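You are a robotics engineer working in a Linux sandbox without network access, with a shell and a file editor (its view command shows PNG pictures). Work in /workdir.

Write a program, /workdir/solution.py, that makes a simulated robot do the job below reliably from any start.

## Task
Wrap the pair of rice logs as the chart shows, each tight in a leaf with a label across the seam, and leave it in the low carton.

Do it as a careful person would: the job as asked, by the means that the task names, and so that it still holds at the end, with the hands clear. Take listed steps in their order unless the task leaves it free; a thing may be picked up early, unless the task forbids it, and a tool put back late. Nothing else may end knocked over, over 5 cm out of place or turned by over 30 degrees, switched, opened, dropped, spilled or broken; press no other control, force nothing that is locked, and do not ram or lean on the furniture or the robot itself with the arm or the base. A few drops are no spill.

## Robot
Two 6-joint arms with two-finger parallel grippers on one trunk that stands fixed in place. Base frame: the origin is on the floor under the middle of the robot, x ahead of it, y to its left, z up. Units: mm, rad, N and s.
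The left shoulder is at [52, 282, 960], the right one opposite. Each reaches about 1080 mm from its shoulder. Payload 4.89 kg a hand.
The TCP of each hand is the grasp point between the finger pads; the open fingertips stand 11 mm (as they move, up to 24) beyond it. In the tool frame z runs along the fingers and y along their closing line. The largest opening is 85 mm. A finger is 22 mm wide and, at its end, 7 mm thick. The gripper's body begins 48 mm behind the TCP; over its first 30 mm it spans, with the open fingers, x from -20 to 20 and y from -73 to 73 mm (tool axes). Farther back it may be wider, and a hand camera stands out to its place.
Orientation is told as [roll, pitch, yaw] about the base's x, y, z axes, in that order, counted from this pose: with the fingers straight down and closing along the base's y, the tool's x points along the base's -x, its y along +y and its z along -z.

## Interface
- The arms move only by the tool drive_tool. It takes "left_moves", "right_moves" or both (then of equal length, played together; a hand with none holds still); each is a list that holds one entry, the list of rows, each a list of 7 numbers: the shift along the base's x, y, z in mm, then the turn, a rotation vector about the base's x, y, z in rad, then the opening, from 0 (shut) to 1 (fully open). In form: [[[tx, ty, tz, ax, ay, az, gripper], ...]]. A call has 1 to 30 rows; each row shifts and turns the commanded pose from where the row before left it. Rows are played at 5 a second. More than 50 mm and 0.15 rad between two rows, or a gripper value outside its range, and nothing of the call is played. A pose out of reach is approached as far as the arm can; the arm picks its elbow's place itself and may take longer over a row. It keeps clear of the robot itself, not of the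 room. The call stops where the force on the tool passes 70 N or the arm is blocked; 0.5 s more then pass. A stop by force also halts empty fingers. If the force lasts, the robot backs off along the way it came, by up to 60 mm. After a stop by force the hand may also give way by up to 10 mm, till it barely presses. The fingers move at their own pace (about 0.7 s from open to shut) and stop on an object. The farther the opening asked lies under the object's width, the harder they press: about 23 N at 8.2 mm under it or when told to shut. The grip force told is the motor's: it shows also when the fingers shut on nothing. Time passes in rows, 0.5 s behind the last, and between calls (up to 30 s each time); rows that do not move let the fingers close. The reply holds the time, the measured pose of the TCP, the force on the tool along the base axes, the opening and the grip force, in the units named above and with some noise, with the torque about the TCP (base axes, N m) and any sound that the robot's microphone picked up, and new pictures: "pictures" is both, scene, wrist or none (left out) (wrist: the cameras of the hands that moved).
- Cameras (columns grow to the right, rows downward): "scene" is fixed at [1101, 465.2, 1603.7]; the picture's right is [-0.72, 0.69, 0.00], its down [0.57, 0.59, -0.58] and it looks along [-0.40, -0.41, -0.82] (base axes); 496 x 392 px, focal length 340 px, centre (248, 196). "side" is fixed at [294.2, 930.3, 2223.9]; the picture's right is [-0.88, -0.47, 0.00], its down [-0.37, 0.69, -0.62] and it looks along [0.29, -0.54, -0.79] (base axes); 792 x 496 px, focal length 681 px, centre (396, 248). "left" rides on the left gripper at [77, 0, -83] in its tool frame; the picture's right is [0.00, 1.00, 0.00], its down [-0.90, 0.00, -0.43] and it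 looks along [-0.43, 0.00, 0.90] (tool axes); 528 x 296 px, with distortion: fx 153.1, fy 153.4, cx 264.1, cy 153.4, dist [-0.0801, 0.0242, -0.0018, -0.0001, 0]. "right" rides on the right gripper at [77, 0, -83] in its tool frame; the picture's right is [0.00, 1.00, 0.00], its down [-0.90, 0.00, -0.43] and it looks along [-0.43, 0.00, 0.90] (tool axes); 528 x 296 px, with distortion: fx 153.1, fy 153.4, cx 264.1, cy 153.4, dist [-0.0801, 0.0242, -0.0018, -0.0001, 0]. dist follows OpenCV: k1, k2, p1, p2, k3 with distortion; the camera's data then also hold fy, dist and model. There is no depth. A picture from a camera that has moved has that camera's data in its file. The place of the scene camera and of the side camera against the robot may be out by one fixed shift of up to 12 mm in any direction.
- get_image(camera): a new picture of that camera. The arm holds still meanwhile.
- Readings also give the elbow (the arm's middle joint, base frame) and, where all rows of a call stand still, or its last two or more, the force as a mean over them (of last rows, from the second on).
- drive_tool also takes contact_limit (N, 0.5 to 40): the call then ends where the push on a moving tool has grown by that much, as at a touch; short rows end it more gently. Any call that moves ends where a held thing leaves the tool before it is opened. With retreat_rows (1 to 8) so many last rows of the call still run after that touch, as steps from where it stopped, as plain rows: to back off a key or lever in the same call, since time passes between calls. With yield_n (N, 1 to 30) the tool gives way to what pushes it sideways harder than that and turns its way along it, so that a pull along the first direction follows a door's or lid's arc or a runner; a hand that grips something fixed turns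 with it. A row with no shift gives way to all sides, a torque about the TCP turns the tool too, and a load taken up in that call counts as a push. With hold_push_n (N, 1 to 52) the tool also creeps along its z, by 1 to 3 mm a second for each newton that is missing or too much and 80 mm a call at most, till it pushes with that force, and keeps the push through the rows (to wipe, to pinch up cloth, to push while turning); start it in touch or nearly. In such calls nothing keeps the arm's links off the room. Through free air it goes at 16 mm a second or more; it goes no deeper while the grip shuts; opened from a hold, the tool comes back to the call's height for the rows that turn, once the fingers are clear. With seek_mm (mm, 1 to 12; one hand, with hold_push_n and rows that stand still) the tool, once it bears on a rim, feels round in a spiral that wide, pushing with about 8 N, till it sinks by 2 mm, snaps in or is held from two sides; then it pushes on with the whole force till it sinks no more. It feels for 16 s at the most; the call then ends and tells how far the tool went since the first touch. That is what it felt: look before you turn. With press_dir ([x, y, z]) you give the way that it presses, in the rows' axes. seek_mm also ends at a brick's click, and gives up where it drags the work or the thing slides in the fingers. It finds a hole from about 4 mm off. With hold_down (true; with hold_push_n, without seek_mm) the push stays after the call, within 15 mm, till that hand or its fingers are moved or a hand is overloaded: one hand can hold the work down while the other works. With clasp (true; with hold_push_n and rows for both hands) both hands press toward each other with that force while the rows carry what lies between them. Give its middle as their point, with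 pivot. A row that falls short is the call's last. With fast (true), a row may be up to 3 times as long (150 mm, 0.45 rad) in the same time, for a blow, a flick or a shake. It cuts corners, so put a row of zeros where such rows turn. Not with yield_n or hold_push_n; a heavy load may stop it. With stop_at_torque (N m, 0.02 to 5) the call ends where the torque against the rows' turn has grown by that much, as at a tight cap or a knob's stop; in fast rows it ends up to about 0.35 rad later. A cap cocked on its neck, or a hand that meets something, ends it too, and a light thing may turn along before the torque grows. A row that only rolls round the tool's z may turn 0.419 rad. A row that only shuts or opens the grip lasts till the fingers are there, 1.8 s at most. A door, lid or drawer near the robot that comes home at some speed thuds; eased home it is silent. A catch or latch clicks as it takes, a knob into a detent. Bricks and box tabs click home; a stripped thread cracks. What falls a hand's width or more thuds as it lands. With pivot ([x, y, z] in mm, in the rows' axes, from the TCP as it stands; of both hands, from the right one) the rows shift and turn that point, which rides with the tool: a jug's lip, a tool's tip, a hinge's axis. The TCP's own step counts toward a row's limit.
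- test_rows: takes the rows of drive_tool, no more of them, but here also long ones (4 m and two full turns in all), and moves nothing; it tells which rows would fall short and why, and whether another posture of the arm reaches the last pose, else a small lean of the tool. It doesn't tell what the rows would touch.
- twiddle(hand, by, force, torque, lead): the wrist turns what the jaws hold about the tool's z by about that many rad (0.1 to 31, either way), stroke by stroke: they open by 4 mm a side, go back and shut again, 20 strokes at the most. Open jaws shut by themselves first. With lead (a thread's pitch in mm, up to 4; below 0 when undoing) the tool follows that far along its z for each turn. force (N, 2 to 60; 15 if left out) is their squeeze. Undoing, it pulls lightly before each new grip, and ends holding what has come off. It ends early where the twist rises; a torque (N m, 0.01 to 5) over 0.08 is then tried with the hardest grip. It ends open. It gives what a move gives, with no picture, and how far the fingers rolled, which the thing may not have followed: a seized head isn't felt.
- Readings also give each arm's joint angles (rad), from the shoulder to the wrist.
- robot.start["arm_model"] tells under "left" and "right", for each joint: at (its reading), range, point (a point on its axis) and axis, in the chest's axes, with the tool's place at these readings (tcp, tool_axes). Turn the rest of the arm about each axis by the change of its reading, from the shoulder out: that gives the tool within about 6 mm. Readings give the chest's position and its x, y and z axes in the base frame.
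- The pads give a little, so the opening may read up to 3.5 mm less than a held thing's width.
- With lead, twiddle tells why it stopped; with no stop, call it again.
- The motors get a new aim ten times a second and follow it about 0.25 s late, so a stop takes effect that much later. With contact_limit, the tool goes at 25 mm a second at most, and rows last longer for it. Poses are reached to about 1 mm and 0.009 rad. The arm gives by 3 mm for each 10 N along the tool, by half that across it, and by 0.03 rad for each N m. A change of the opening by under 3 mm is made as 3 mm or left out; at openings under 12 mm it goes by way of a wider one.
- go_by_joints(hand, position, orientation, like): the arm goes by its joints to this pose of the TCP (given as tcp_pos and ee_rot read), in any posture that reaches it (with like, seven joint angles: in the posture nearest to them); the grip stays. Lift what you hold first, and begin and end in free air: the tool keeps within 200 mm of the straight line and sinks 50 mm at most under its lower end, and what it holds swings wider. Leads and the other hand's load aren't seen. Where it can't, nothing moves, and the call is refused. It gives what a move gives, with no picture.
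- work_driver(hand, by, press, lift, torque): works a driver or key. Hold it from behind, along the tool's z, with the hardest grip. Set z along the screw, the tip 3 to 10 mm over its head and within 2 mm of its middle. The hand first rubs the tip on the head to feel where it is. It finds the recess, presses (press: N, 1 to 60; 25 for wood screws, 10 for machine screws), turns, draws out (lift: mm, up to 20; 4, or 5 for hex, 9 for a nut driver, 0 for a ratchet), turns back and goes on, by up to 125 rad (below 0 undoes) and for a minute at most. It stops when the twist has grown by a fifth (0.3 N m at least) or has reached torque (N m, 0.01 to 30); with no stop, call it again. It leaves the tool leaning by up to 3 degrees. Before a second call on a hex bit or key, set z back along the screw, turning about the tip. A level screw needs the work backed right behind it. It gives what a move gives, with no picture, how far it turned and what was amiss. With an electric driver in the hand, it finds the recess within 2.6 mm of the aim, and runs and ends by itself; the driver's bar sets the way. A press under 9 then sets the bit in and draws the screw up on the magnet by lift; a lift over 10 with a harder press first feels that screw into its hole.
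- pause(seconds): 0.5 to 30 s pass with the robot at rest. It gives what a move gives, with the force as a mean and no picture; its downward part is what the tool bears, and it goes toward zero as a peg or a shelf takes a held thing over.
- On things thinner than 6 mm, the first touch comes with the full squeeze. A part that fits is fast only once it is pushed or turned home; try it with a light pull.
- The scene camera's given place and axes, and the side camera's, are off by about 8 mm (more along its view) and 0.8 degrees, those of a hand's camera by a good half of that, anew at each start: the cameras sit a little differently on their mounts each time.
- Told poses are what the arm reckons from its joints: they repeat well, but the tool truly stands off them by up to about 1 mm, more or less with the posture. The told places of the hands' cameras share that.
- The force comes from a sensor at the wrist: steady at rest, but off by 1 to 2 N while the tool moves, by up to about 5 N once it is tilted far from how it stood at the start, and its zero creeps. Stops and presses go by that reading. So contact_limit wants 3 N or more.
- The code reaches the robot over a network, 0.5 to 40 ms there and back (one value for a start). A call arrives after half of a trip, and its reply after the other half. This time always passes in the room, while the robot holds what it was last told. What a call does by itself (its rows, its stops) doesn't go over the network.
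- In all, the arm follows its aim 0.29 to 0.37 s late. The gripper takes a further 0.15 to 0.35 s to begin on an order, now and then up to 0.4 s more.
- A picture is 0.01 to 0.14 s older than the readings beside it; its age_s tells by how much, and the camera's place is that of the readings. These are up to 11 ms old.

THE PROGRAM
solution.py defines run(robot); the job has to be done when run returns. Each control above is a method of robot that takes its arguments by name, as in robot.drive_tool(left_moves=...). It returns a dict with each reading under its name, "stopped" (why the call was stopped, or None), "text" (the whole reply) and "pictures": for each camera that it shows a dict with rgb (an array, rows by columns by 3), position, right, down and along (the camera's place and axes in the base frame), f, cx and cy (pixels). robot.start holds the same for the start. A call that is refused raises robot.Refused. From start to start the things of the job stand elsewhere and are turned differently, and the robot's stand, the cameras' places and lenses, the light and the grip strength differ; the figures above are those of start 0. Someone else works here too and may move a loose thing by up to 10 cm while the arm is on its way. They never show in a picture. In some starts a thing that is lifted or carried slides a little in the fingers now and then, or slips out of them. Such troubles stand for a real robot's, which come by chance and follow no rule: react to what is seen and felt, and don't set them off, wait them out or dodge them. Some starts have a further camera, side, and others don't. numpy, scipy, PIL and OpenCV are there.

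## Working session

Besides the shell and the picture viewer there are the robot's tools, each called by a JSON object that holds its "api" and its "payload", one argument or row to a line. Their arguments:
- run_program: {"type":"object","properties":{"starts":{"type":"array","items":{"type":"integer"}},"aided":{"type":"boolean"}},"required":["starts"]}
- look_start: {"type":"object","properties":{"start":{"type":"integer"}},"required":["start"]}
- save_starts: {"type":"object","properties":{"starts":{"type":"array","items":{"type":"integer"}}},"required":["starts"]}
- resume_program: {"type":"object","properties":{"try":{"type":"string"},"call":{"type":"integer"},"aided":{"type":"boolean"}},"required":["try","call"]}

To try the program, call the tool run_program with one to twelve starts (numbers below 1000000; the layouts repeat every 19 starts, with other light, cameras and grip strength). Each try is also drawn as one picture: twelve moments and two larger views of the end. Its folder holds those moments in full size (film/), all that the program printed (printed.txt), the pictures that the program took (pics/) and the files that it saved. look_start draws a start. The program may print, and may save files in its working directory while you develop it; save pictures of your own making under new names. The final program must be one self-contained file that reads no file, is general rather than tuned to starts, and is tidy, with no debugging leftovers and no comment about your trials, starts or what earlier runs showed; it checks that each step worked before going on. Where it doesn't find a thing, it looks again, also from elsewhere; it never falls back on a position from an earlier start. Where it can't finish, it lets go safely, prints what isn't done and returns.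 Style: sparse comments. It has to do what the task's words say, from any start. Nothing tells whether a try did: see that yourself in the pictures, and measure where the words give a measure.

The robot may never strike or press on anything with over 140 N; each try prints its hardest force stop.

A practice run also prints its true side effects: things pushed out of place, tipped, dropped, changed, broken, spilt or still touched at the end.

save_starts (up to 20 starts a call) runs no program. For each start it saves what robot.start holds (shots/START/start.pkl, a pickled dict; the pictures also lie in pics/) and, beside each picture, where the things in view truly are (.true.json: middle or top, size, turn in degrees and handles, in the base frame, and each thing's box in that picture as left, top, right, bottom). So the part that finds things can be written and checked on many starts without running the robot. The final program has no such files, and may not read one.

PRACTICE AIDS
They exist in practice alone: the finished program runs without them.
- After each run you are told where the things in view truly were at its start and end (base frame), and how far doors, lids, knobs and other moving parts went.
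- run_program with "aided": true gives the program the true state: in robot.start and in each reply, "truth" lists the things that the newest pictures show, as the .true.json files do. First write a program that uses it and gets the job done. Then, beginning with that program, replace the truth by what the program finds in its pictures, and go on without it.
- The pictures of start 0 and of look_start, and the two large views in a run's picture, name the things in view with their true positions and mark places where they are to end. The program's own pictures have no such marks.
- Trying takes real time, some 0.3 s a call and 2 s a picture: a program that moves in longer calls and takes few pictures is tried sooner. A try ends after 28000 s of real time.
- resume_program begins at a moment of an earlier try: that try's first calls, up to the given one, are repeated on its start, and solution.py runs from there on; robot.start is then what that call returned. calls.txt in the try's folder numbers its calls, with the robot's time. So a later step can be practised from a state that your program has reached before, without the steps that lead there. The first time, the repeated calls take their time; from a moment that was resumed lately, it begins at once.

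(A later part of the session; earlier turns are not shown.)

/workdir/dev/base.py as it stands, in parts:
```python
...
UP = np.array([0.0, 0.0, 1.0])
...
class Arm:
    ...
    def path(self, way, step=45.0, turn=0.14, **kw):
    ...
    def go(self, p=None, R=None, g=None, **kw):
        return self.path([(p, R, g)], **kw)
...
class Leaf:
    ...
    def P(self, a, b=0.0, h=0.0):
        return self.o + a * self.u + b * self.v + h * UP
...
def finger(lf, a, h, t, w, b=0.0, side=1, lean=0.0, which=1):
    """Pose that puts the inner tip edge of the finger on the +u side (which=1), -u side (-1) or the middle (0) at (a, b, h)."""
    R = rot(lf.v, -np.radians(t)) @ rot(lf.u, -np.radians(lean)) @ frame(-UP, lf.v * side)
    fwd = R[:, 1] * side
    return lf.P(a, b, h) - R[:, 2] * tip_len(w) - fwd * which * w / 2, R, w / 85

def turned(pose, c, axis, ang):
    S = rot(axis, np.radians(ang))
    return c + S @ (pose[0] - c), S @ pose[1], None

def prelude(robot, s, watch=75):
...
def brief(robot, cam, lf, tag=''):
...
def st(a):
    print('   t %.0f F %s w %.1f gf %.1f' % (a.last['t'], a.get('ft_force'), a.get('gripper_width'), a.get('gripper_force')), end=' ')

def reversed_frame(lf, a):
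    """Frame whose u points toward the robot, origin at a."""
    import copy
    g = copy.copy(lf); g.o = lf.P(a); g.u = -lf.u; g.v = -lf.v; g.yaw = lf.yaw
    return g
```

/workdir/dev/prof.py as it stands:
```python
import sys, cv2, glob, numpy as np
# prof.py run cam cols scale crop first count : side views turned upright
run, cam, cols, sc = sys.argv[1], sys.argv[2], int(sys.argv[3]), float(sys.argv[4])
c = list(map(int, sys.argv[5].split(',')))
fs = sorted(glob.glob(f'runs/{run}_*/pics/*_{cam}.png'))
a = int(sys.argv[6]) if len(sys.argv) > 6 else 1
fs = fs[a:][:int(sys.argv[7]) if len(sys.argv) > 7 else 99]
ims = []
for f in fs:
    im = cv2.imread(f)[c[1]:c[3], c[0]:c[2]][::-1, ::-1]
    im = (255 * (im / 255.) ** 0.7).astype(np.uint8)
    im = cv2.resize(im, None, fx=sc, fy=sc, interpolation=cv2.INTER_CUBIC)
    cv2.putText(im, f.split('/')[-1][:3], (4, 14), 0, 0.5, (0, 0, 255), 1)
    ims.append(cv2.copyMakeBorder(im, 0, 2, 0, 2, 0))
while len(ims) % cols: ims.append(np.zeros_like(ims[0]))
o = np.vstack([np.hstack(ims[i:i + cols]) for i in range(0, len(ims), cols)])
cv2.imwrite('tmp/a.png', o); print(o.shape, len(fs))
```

{"api": "run_program", "payload": {
  "starts": [0,19,38],
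  "aided": true
}}

```text
start 0: the program ran to its end; ended at 25 s after 24 calls; force stops 0; side effects: wr leaf is still touched; wr label is still touched; picture: runs/009_start0/film.png
truly, at the start (base frame, mm): low carton top [732.0, -216.0, 744.0], turned -65.0 degrees; long banana leaf middle [794.0, 118.0, 765.0], its own corners [[879.0, 146.0, 765.0], [714.0, 159.0, 765.0], [709.0, 89.0, 765.0], [874.0, 77.0, 765.0]], 100% lying open; long banana leaf middle [785.0, -2.0, 765.0], its own corners [[870.0, 27.0, 765.0], [705.0, 39.0, 765.0], [700.0, -30.0, 765.0], [865.0, -43.0, 765.0]], 100% lying open; sticky rice log middle [785.0, 368.0, 760.0], turned 2.0 degrees; sticky rice log middle [855.0, 371.0, 760.0], turned 2.0 degrees; sticky label middle [892.0, -253.0, 834.0], its own corners [[871.0, -263.0, 858.0], [896.0, -276.0, 858.0], [913.0, -243.0, 809.0], [888.0, -230.0, 809.0]], 73% lying open; sticky label middle [941.0, -277.0, 834.0], its own corners [[920.0, -288.0, 858.0], [945.0, -300.0, 858.0], [961.0, -267.0, 809.0], [936.0, -254.0, 809.0]], 70% lying open; small blue tray middle [820.0, 370.0, 745.0], turned -88.0 degrees; wrapping board middle [817.0, 56.0, 752.0], turned -94.0 degrees; low carton middle [732.0, -216.0, 760.0], turned -65.0 degrees; wrapping chart middle [1075.0, 243.0, 873.0], turned -90.0 degrees
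truly, at the end (base frame, mm): low carton top [732.0, -216.0, 744.0], turned -65.0 degrees; long banana leaf middle [794.0, 118.0, 765.0], its own corners [[879.0, 146.0, 765.0], [714.0, 159.0, 765.0], [709.0, 89.0, 765.0], [874.0, 77.0, 765.0]], 100% lying open; long banana leaf middle [768.0, 1.0, 771.0], its own corners [[853.0, 29.0, 765.0], [690.0, 43.0, 781.0], [684.0, -26.0, 779.0], [847.0, -41.0, 766.0]], 100% lying open; sticky rice log middle [785.0, 368.0, 760.0], turned 2.0 degrees; sticky rice log middle [855.0, 371.0, 760.0], turned 2.0 degrees; sticky label middle [720.0, 5.0, 778.0], its own corners [[693.0, 20.0, 790.0], [691.0, -8.0, 790.0], [749.0, -11.0, 773.0], [750.0, 17.0, 770.0]], 100% lying open; sticky label middle [941.0, -277.0, 834.0], its own corners [[920.0, -288.0, 858.0], [945.0, -300.0, 858.0], [961.0, -267.0, 809.0], [936.0, -254.0, 809.0]], 70% lying open; wrapping board middle [817.0, 56.0, 752.0], turned -94.0 degrees; low carton middle [732.0, -216.0, 760.0], turned -65.0 degrees; small blue tray middle [820.0, 370.0, 745.0], turned -88.0 degrees; wrapping chart middle [1075.0, 243.0, 873.0], turned -90.0 degrees; label holder middle [947.0, -204.0, 791.0], turned -27.0 degrees
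   t 4 F [ 0.  -0.3 -1.5] w 1.7 gf 23.0    t 6 F [-0.5 -0.4 -1.6] w 1.7 gf 22.9 peeled [[[896.0, -217.0, 884.0], [921.0, -229.0, 884.0], [933.0, -206.0, 829.0], [908.0, -194.0, 828.0]], [[920.0, -288.0, 858.0], [945.0, -300.0, 858.0], [961.0, -267.0, 809.0], [936.0, -254.0, 809.0]]]
above  in (-0 35 0)(0 -35 0) out (165 35 0)(166 -35 0) top 1 label (14 15 46)(15 -13 46)(65 -14 9)(64 14 8)
   t 15 F [ 1.6 -0.7 -0.8] w 1.7 gf 23.5 28  in (1 36 -2)(0 -34 -3) out (165 34 0)(165 -35 0) top 3 label (14 15 34)(15 -13 34)(64 -13 2)(64 15 1)
   t 16 F [ 1.6 -0.8 -0.9] w 1.7 gf 23.1 22  in (4 36 5)(4 -33 6) out (168 35 0)(168 -34 0) top 6 label (15 15 28)(16 -13 27)(68 -12 2)(66 16 1)
   t 17 F [ 1.6 -1.1 -0.9] w 1.7 gf 23.4 14  in (10 37 11)(9 -33 10) out (173 35 0)(173 -35 1) top 11 label (15 15 19)(16 -13 19)(73 -12 3)(72 16 1)
   t 18 F [ 2.  -1.2 -1.6] w 1.7 gf 22.7 lifted  in (10 36 42)(8 -33 39) out (167 35 0)(167 -35 1) top 42 label (14 15 50)(16 -13 50)(70 -12 23)(68 16 21)
   t 20 F [ 1.8 -0.6 -0.6] w 1.7 gf 22.9    t 21 F [ 1.9 -0.6 -0.7] w 20.5 gf 0.1 opened  in (5 37 2)(4 -33 1) out (169 34 0)(169 -35 1) top 4 label (10 14 12)(10 -14 12)(69 -12 3)(68 16 1)
   t 23 F [ 2.1 -1.4 -1.4] w 20.5 gf 0.1 back  in (-1 38 7)(-3 -32 5) out (162 35 0)(162 -35 1) top 7 label (2 15 16)(2 -13 16)(62 -12 3)(60 16 1)
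   t 24 F [ 2.6 -0.5 -1.1] w 20.5 gf 0.0 back  in (-8 37 11)(-9 -32 9) out (156 35 0)(156 -35 1) top 11 label (-4 14 20)(-4 -13 20)(56 -12 5)(54 16 2)
   t 25 F [ 1.8 -1.  -1.4] w 20.5 gf 0.1 back  in (-15 37 16)(-16 -32 14) out (148 36 0)(148 -34 1) top 16 label (-11 15 25)(-10 -13 25)(48 -12 8)(46 16 5)

start 19: the program ran to its end; ended at 25 s after 24 calls; force stops 0; side effects: wr label is still touched; picture: runs/009_start19/film.png
truly, at the start (base frame, mm): low carton top [732.0, -216.0, 744.0], turned -65.0 degrees; long banana leaf middle [794.0, 118.0, 765.0], its own corners [[879.0, 146.0, 765.0], [714.0, 159.0, 765.0], [709.0, 89.0, 765.0], [874.0, 77.0, 765.0]], 100% lying open; long banana leaf middle [785.0, -2.0, 765.0], its own corners [[870.0, 27.0, 765.0], [705.0, 39.0, 765.0], [700.0, -30.0, 765.0], [865.0, -43.0, 765.0]], 100% lying open; sticky rice log middle [785.0, 368.0, 760.0], turned 2.0 degrees; sticky rice log middle [855.0, 371.0, 760.0], turned 2.0 degrees; sticky label middle [892.0, -253.0, 834.0], its own corners [[871.0, -263.0, 858.0], [896.0, -276.0, 858.0], [913.0, -243.0, 809.0], [888.0, -230.0, 809.0]], 73% lying open; sticky label middle [941.0, -277.0, 834.0], its own corners [[920.0, -288.0, 858.0], [945.0, -300.0, 858.0], [961.0, -267.0, 809.0], [936.0, -254.0, 809.0]], 70% lying open; low carton middle [732.0, -216.0, 760.0], turned -65.0 degrees; small blue tray middle [820.0, 370.0, 745.0], turned -88.0 degrees; wrapping board middle [817.0, 56.0, 752.0], turned -94.0 degrees; label holder middle [947.0, -204.0, 791.0], turned -27.0 degrees
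truly, at the end (base frame, mm): low carton top [732.0, -216.0, 744.0], turned -65.0 degrees; long banana leaf middle [794.0, 118.0, 765.0], its own corners [[879.0, 146.0, 765.0], [714.0, 159.0, 765.0], [709.0, 89.0, 765.0], [874.0, 77.0, 765.0]], 100% lying open; long banana leaf middle [777.0, 1.0, 770.0], its own corners [[861.0, 30.0, 765.0], [700.0, 41.0, 785.0], [695.0, -29.0, 786.0], [857.0, -39.0, 765.0]], 100% lying open; sticky rice log middle [785.0, 368.0, 760.0], turned 2.0 degrees; sticky rice log middle [855.0, 371.0, 760.0], turned 2.0 degrees; sticky label middle [719.0, 3.0, 778.0], its own corners [[692.0, 19.0, 790.0], [690.0, -9.0, 790.0], [749.0, -12.0, 772.0], [749.0, 16.0, 769.0]], 100% lying open; sticky label middle [941.0, -277.0, 834.0], its own corners [[920.0, -288.0, 858.0], [945.0, -300.0, 858.0], [961.0, -267.0, 809.0], [936.0, -254.0, 809.0]], 70% lying open; wrapping board middle [817.0, 56.0, 752.0], turned -94.0 degrees; low carton middle [732.0, -216.0, 760.0], turned -65.0 degrees; small blue tray middle [820.0, 370.0, 745.0], turned -88.0 degrees; wrapping chart middle [1075.0, 243.0, 873.0], turned -90.0 degrees; label holder middle [947.0, -204.0, 791.0], turned -27.0 degrees
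   t 4 F [ 1.2 -1.1  0.2] w 1.5 gf 25.5    t 6 F [ 0.9 -1.1 -0.2] w 1.5 gf 26.1 peeled [[[895.0, -218.0, 883.0], [920.0, -230.0, 883.0], [932.0, -206.0, 828.0], [908.0, -193.0, 828.0]], [[920.0, -288.0, 858.0], [945.0, -300.0, 858.0], [961.0, -267.0, 809.0], [936.0, -254.0, 809.0]]]
above  in (-0 35 0)(0 -36 -1) out (165 35 0)(166 -35 0) top 2 label (14 14 45)(14 -14 45)(55 -14 1)(55 14 1)
   t 14 F [ 0.6 -0.2 -1.8] w 1.5 gf 26.2 28  in (10 33 19)(19 -36 25) out (169 55 0)(179 -14 0) top 25 label (14 13 33)(14 -14 33)(67 -9 7)(62 17 3)
   t 15 F [ 1.1 -0.2 -1.5] w 1.5 gf 26.4 22  in (17 35 17)(18 -35 19) out (179 37 0)(180 -33 0) top 19 label (14 13 27)(14 -16 27)(71 -14 6)(70 14 4)
   t 16 F [ 1.  -0.2 -1.5] w 1.5 gf 25.8 14  in (18 35 10)(18 -35 11) out (181 37 0)(182 -33 1) top 11 label (14 13 19)(14 -16 19)(72 -14 3)(71 14 2)
   t 18 F [ 0.4 -0.1 -2.4] w 1.5 gf 25.8 lifted  in (19 35 42)(19 -35 43) out (174 35 0)(175 -35 0) top 43 label (14 13 50)(14 -16 50)(68 -14 21)(67 14 19)
   t 20 F [ 0.4 -0.1 -1.6] w 1.5 gf 25.6    t 21 F [ 0.7 -0.2 -1.8] w 20.5 gf 0.1 opened  in (16 35 7)(14 -34 6) out (180 33 0)(179 -37 1) top 7 label (8 13 11)(9 -15 11)(69 -15 3)(69 13 2)
   t 23 F [ 1.3  0.2 -2.4] w 20.5 gf 0.0 back  in (9 35 11)(7 -34 11) out (172 35 0)(172 -35 1) top 11 label (2 14 16)(2 -14 15)(62 -14 3)(61 14 2)
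   t 24 F [ 1.6  0.1 -2.6] w 20.5 gf 0.1 back  in (2 36 15)(1 -34 15) out (164 36 0)(164 -33 0) top 15 label (-5 14 20)(-4 -14 20)(55 -13 5)(54 15 3)
   t 25 F [ 1.  -0.4 -1.8] w 20.5 gf 0.1 back  in (-5 36 20)(-5 -34 21) out (156 37 0)(157 -32 0) top 21 label (-12 14 25)(-11 -14 25)(48 -13 7)(46 15 4)

start 38: the program ran to its end; ended at 25 s after 24 calls; force stops 0; side effects: wr leaf is still touched; wr label is still touched; picture: runs/009_start38/film.png
truly, at the start (base frame, mm): low carton top [732.0, -216.0, 744.0], turned -65.0 degrees; long banana leaf middle [794.0, 118.0, 765.0], its own corners [[879.0, 146.0, 765.0], [714.0, 159.0, 765.0], [709.0, 89.0, 765.0], [874.0, 77.0, 765.0]], 100% lying open; long banana leaf middle [785.0, -2.0, 765.0], its own corners [[870.0, 27.0, 765.0], [705.0, 39.0, 765.0], [700.0, -30.0, 765.0], [865.0, -43.0, 765.0]], 100% lying open; sticky rice log middle [785.0, 368.0, 760.0], turned 2.0 degrees; sticky rice log middle [855.0, 371.0, 760.0], turned 2.0 degrees; sticky label middle [892.0, -253.0, 834.0], its own corners [[871.0, -263.0, 858.0], [896.0, -276.0, 858.0], [913.0, -243.0, 809.0], [888.0, -230.0, 809.0]], 73% lying open; sticky label middle [941.0, -277.0, 834.0], its own corners [[920.0, -288.0, 858.0], [945.0, -300.0, 858.0], [961.0, -267.0, 809.0], [936.0, -254.0, 809.0]], 70% lying open; small blue tray middle [820.0, 370.0, 745.0], turned -88.0 degrees; low carton middle [732.0, -216.0, 760.0], turned -65.0 degrees; wrapping board middle [817.0, 56.0, 752.0], turned -94.0 degrees
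truly, at the end (base frame, mm): low carton top [732.0, -216.0, 744.0], turned -65.0 degrees; long banana leaf middle [794.0, 118.0, 765.0], its own corners [[879.0, 146.0, 765.0], [714.0, 159.0, 765.0], [709.0, 89.0, 765.0], [874.0, 77.0, 765.0]], 100% lying open; long banana leaf middle [754.0, 1.0, 771.0], its own corners [[838.0, 29.0, 765.0], [676.0, 43.0, 776.0], [670.0, -27.0, 774.0], [833.0, -41.0, 766.0]], 100% lying open; sticky rice log middle [785.0, 368.0, 760.0], turned 2.0 degrees; sticky rice log middle [855.0, 371.0, 760.0], turned 2.0 degrees; sticky label middle [720.0, 4.0, 778.0], its own corners [[693.0, 20.0, 790.0], [691.0, -8.0, 790.0], [749.0, -12.0, 771.0], [750.0, 16.0, 769.0]], 100% lying open; sticky label middle [941.0, -277.0, 834.0], its own corners [[920.0, -288.0, 858.0], [945.0, -300.0, 858.0], [961.0, -267.0, 809.0], [936.0, -254.0, 809.0]], 70% lying open; wrapping board middle [817.0, 56.0, 752.0], turned -94.0 degrees; low carton middle [732.0, -216.0, 760.0], turned -65.0 degrees; small blue tray middle [820.0, 370.0, 745.0], turned -88.0 degrees; wrapping chart middle [1075.0, 243.0, 873.0], turned -90.0 degrees; label holder middle [947.0, -204.0, 791.0], turned -27.0 degrees
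   t 4 F [ 1.6  0.5 -0.8] w 1.6 gf 21.5    t 6 F [ 0.5  0.5 -1.3] w 1.6 gf 21.6 peeled [[[896.0, -216.0, 884.0], [921.0, -229.0, 884.0], [932.0, -206.0, 827.0], [907.0, -194.0, 828.0]], [[920.0, -288.0, 858.0], [945.0, -300.0, 858.0], [961.0, -267.0, 809.0], [936.0, -254.0, 809.0]]]
above  in (-0 36 0)(0 -35 -1) out (165 35 0)(165 -35 0) top 1 label (14 15 45)(15 -13 45)(58 -13 1)(58 15 1)
   t 14 F [ 1.1  0.9 -1. ] w 1.2 gf 22.0 28  in (1 36 0)(0 -35 0) out (165 35 0)(166 -35 0) top 1 label (14 15 33)(15 -13 33)(65 -13 0)(64 15 1)
   t 15 F [ 0.4  0.4 -0.4] w 1.2 gf 22.0 22  in (1 36 0)(1 -34 0) out (166 35 0)(166 -35 0) top 1 label (14 15 27)(15 -13 27)(68 -12 0)(67 15 0)
   t 16 F [ 1.1  0.6 -0.3] w 1.2 gf 22.0 14  in (2 36 0)(1 -34 0) out (166 35 0)(167 -35 0) top 1 label (14 15 19)(15 -13 19)(69 -13 1)(69 15 1)
   t 18 F [ 0.9  0.6 -1.7] w 1.2 gf 21.9 lifted  in (-8 36 -8)(-9 -34 -9) out (155 34 0)(155 -35 1) top 5 label (14 15 50)(15 -13 50)(57 -13 5)(56 15 5)
   t 20 F [ 0.9  0.7 -0.6] w 1.2 gf 22.3    t 21 F [ 1.1  0.7 -0.7] w 20.4 gf 0.1 opened  in (-9 36 -3)(-10 -34 -4) out (155 33 0)(155 -37 1) top 4 label (10 14 11)(8 -13 11)(69 -13 2)(69 15 1)
   t 22 F [ 1.6  0.4 -0.3] w 20.4 gf 0.1 back  in (-14 36 3)(-16 -34 1) out (149 34 0)(148 -36 1) top 9 label (3 15 17)(4 -13 16)(62 -13 2)(62 15 1)
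   t 24 F [ 0.8  0.9 -1.2] w 20.4 gf 0.1 back  in (-22 36 7)(-23 -34 5) out (141 34 0)(141 -36 1) top 12 label (-4 15 20)(-4 -13 20)(55 -13 4)(54 15 2)
   t 25 F [ 1.   0.4 -0.7] w 20.4 gf 0.1 back  in (-29 36 11)(-30 -34 9) out (133 35 0)(134 -36 1) top 17 label (-11 15 25)(-10 -13 25)(48 -13 6)(46 15 4)
```

```bash
cd /workdir; ls -l --time-style=full-iso runs/009_*/ | grep -E "calls|film.png|printed"; ls -l --time-style=full-iso runs/009_*/pics | grep -E "png" | awk '{print $7,$9}' | tr '\n' ' '; cat runs/009_start0/calls.txt; python3 dev/prof.py 009 left 3 2.0 165,90,375,220 1 9
```

```text
-rw-r--r-- 1 agent agent     481 1970-01-01 00:00:00.000000000 +0000 calls.txt
-rw-r--r-- 1 agent agent 1060948 1970-01-01 00:00:00.000000000 +0000 film.png
-rw-r--r-- 1 agent agent    1632 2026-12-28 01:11:11.594792655 +0000 printed.txt
-rw-r--r-- 1 agent agent    480 1970-01-01 00:00:00.000000000 +0000 calls.txt
-rw-r--r-- 1 agent agent 934795 1970-01-01 00:00:00.000000000 +0000 film.png
-rw-r--r-- 1 agent agent   1640 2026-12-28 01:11:25.725584204 +0000 printed.txt
-rw-r--r-- 1 agent agent    480 1970-01-01 00:00:00.000000000 +0000 calls.txt
-rw-r--r-- 1 agent agent 956726 1970-01-01 00:00:00.000000000 +0000 film.png
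-rw-r--r-- 1 agent agent   1631 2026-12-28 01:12:03.081585570 +0000 printed.txt
00:00:00.000000000 000_left.png 00:00:00.000000000 000_right.png 00:00:00.000000000 000_scene.png 00:00:00.000000000 000_side.png 00:00:00.000000000 005_right.png 00:00:00.000000000 009_left.png 00:00:00.000000000 011_left.png 00:00:00.000000000 013_left.png 00:00:00.000000000 015_left.png 00:00:00.000000000 017_left.png 00:00:00.000000000 021_left.png 00:00:00.000000000 023_left.png 00:00:00.000000000 025_left.png 00:00:00.000000000 027_left.png 00:00:00.000000000 000_left.png 00:00:00.000000000 000_right.png 00:00:00.000000000 000_scene.png 00:00:00.000000000 000_side.png 00:00:00.000000000 005_right.png 00:00:00.000000000 009_left.png 00:00:00.000000000 011_left.png 00:00:00.000000000 013_left.png 00:00:00.000000000 015_left.png 00:00:00.000000000 018_left.png 00:00:00.000000000 021_left.png 00:00:00.000000000 023_left.png 00:00:00.000000000 026_left.png 00:00:00.000000000 028_left.png 00:00:00.000000000 000_left.png 00:00:00.000000000 000_right.png 00:00:00.000000000 000_scene.png 00:00:00.000000000 000_side.png 00:00:00.000000000 005_right.png 00:00:00.000000000 009_left.png 00:00:00.000000000 011_left.png 00:00:00.000000000 013_left.png 00:00:00.000000000 015_left.png 00:00:00.000000000 018_left.png 00:00:00.000000000 021_left.png 00:00:00.000000000 023_left.png 00:00:00.000000000 026_left.png 00:00:00.000000000 028_left.png 1 2.6 s drive_tool
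2 4.0 s drive_tool
3 6.5 s drive_tool
4 6.5 s get_image
5 10.3 s drive_tool
6 13.5 s drive_tool
7 13.5 s get_image
8 14.7 s drive_tool
9 14.7 s get_image
10 15.7 s drive_tool
11 15.7 s get_image
12 16.7 s drive_tool
13 16.7 s get_image
14 18.5 s drive_tool
15 18.5 s get_image
16 20.3 s drive_tool
17 21.4 s drive_tool
18 21.4 s get_image
19 22.6 s drive_tool
20 22.6 s get_image
21 23.8 s drive_tool
22 23.8 s get_image
23 25.0 s drive_tool
24 25.0 s get_image
(786, 1266, 3) 9
```

View /workdir/tmp/a.png

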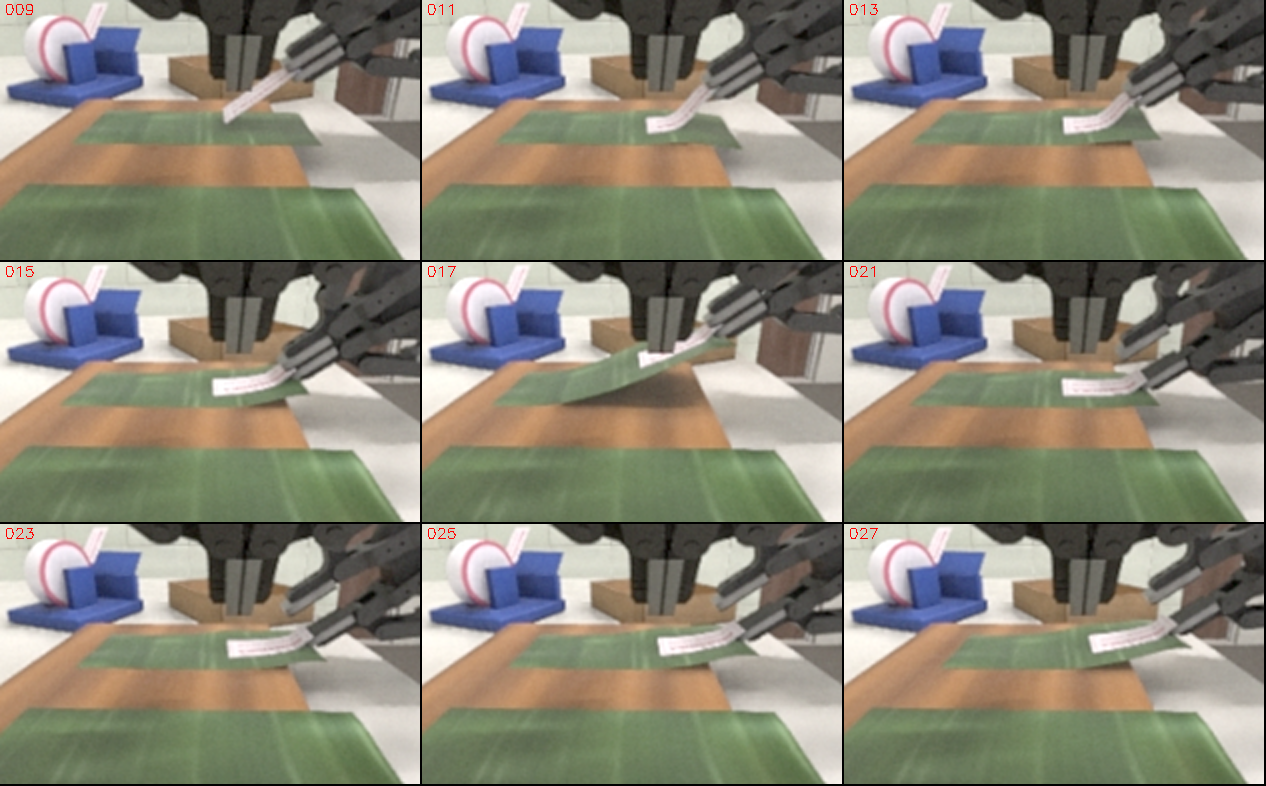

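{"api": "save_starts", "payload": {
  "starts": [19,38,57,76,95,114,133,152]
}}

```text
shots/19: start.pkl, pics/000_scene.true.json, pics/000_right.true.json, pics/000_left.true.json, pics/000_side.true.json
shots/38: start.pkl, pics/000_scene.true.json, pics/000_right.true.json, pics/000_left.true.json, pics/000_side.true.json
shots/57: start.pkl, pics/000_scene.true.json, pics/000_right.true.json, pics/000_left.true.json, pics/000_side.true.json
shots/76: start.pkl, pics/000_scene.true.json, pics/000_right.true.json, pics/000_left.true.json, pics/000_side.true.json
shots/95: start.pkl, pics/000_scene.true.json, pics/000_right.true.json, pics/000_left.true.json, pics/000_side.true.json
shots/114: start.pkl, pics/000_scene.true.json, pics/000_right.true.json, pics/000_left.true.json, pics/000_side.true.json
shots/133: start.pkl, pics/000_scene.true.json, pics/000_right.true.json, pics/000_left.true.json, pics/000_side.true.json
shots/152: start.pkl, pics/000_scene.true.json, pics/000_right.true.json, pics/000_left.true.json, pics/000_side.true.json
```

```bash
cd /workdir; python3 - <<'EOF'
import pickle, numpy as np
T={}
for i,s in enumerate([0,19,38,57,76,95,114,133,152]):
    d=pickle.load(open(f'shots/{s}/start.pkl','rb'))
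    T[i]=[round(float(v),1) for v in d['pictures']['scene']['position']]
print(T)
open('dev/base.py','a').write(f'''

def variant(robot):
    T = {T}
    p = np.array(robot.start['pictures']['scene']['position'])
    return min(T, key=lambda k: np.linalg.norm(p - T[k]))

def fold(L, lf, s, side=1, depth=16.5):
    f = lambda *a: finger(lf, *a, side=side)
    L.path([f(-30, 40, 45, 0)])
    L.path([f(-15, -12, 45, 0), f(3, -13, 45, 0), f(12, 3, 45, 0), f(28, 24, 40, 0), f(s - 55, 38, 30, 0)], step=12)
    L.go(g=39/85)
    L.path([f(s - 10, 39, 26, 39), f(s + 6, 37, 25, 39), f(s + 12, 35, 21, 39), f(s + 18.5, 27, 12, 39), f(s + 19.5, 19, 0, 39), f(s + 19.5, depth, 0, 39)], step=6, turn=0.08)
    L.go(g=33/85)
''')
EOF
cat > dev/e9.py <<'EOF'
def run(robot):
    k = variant(robot)
    s = (88, 92, 96)[k % 3]
    press = (0.7, 2.0)[k // 3]
    print('s', s, 'press', press)
    L, Rr, lf = prelude(robot, s, 65)
    fold(L, lf, s); st(L)
    brief(robot, 'right', lf, 'gripped')
    Rr.go(Rr.p - 60 * lf.v + 30 * UP)
    L.go(L.p + 2 * UP)
    c = lf.P(s, 0, 0)
    L.path([turned((L.p, L.R), c, UP, a) for a in (60, 120, 180)], turn=0.149)
    L.go(L.p - (s - 72) * lf.u, step=8)
    Rr.go(Rr.p + 60 * lf.v - 30 * UP)
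    g = reversed_frame(lf, 72)
    r = 17.4
    def stroke(phi, t, w, press=0, up=0):
        f = np.radians(phi)
        return finger(g, r * f - r * np.cos(f), r + up + (r - press) * np.sin(f), -t, w, which=-1)[:2]
    L.path([stroke(0, 0, 34.6, 0, 1), stroke(15, 15, 34.6, 0, 1.5), stroke(30, 30, 34.6, 0, 1.5), stroke(45, 45, 34.6, 0, 0.7)], turn=0.07); st(L)
    brief(robot, 'right', g, 45)
    L.go(stroke(45, 45, 37, 0, 0.7)[0], None, 37/85); st(L)
    L.path([stroke(p, t, 37, press, 0.7) for p, t in ((52, 46), (60, 48), (75, 51))], step=2); st(L)
    brief(robot, 'right', g, 75)
    L.path([stroke(p, t, 37, press, 0.7) for p, t in ((90, 52), (100, 52))], step=2); st(L)
    brief(robot, 'right', g, 100)
    L.path([(L.p + 8 * UP + 4 * g.u, None), (L.p + 25 * UP + 25 * g.u, None)], step=4); st(L)
    brief(robot, 'right', g, 'away')
EOF
cat dev/base.py dev/e9.py > solution.py
cat > dev/out.sh <<'EOF'
#!/bin/bash
for d in $(ls -d runs/$1_start* | sort -V); do echo "== $d"; cat $d/printed.txt; done
EOF
chmod +x dev/out.sh
```

```text
{0: [1101.0, 465.2, 1603.7], 1: [572.2, 588.9, 1599.6], 2: [487.0, 562.1, 1598.5], 3: [171.5, 569.1, 1359.6], 4: [406.0, 1185.1, 1736.6], 5: [502.5, -549.7, 1538.9], 6: [618.1, 624.0, 1579.1], 7: [219.9, 607.2, 1372.7], 8: [483.4, 508.7, 1632.8]}
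```

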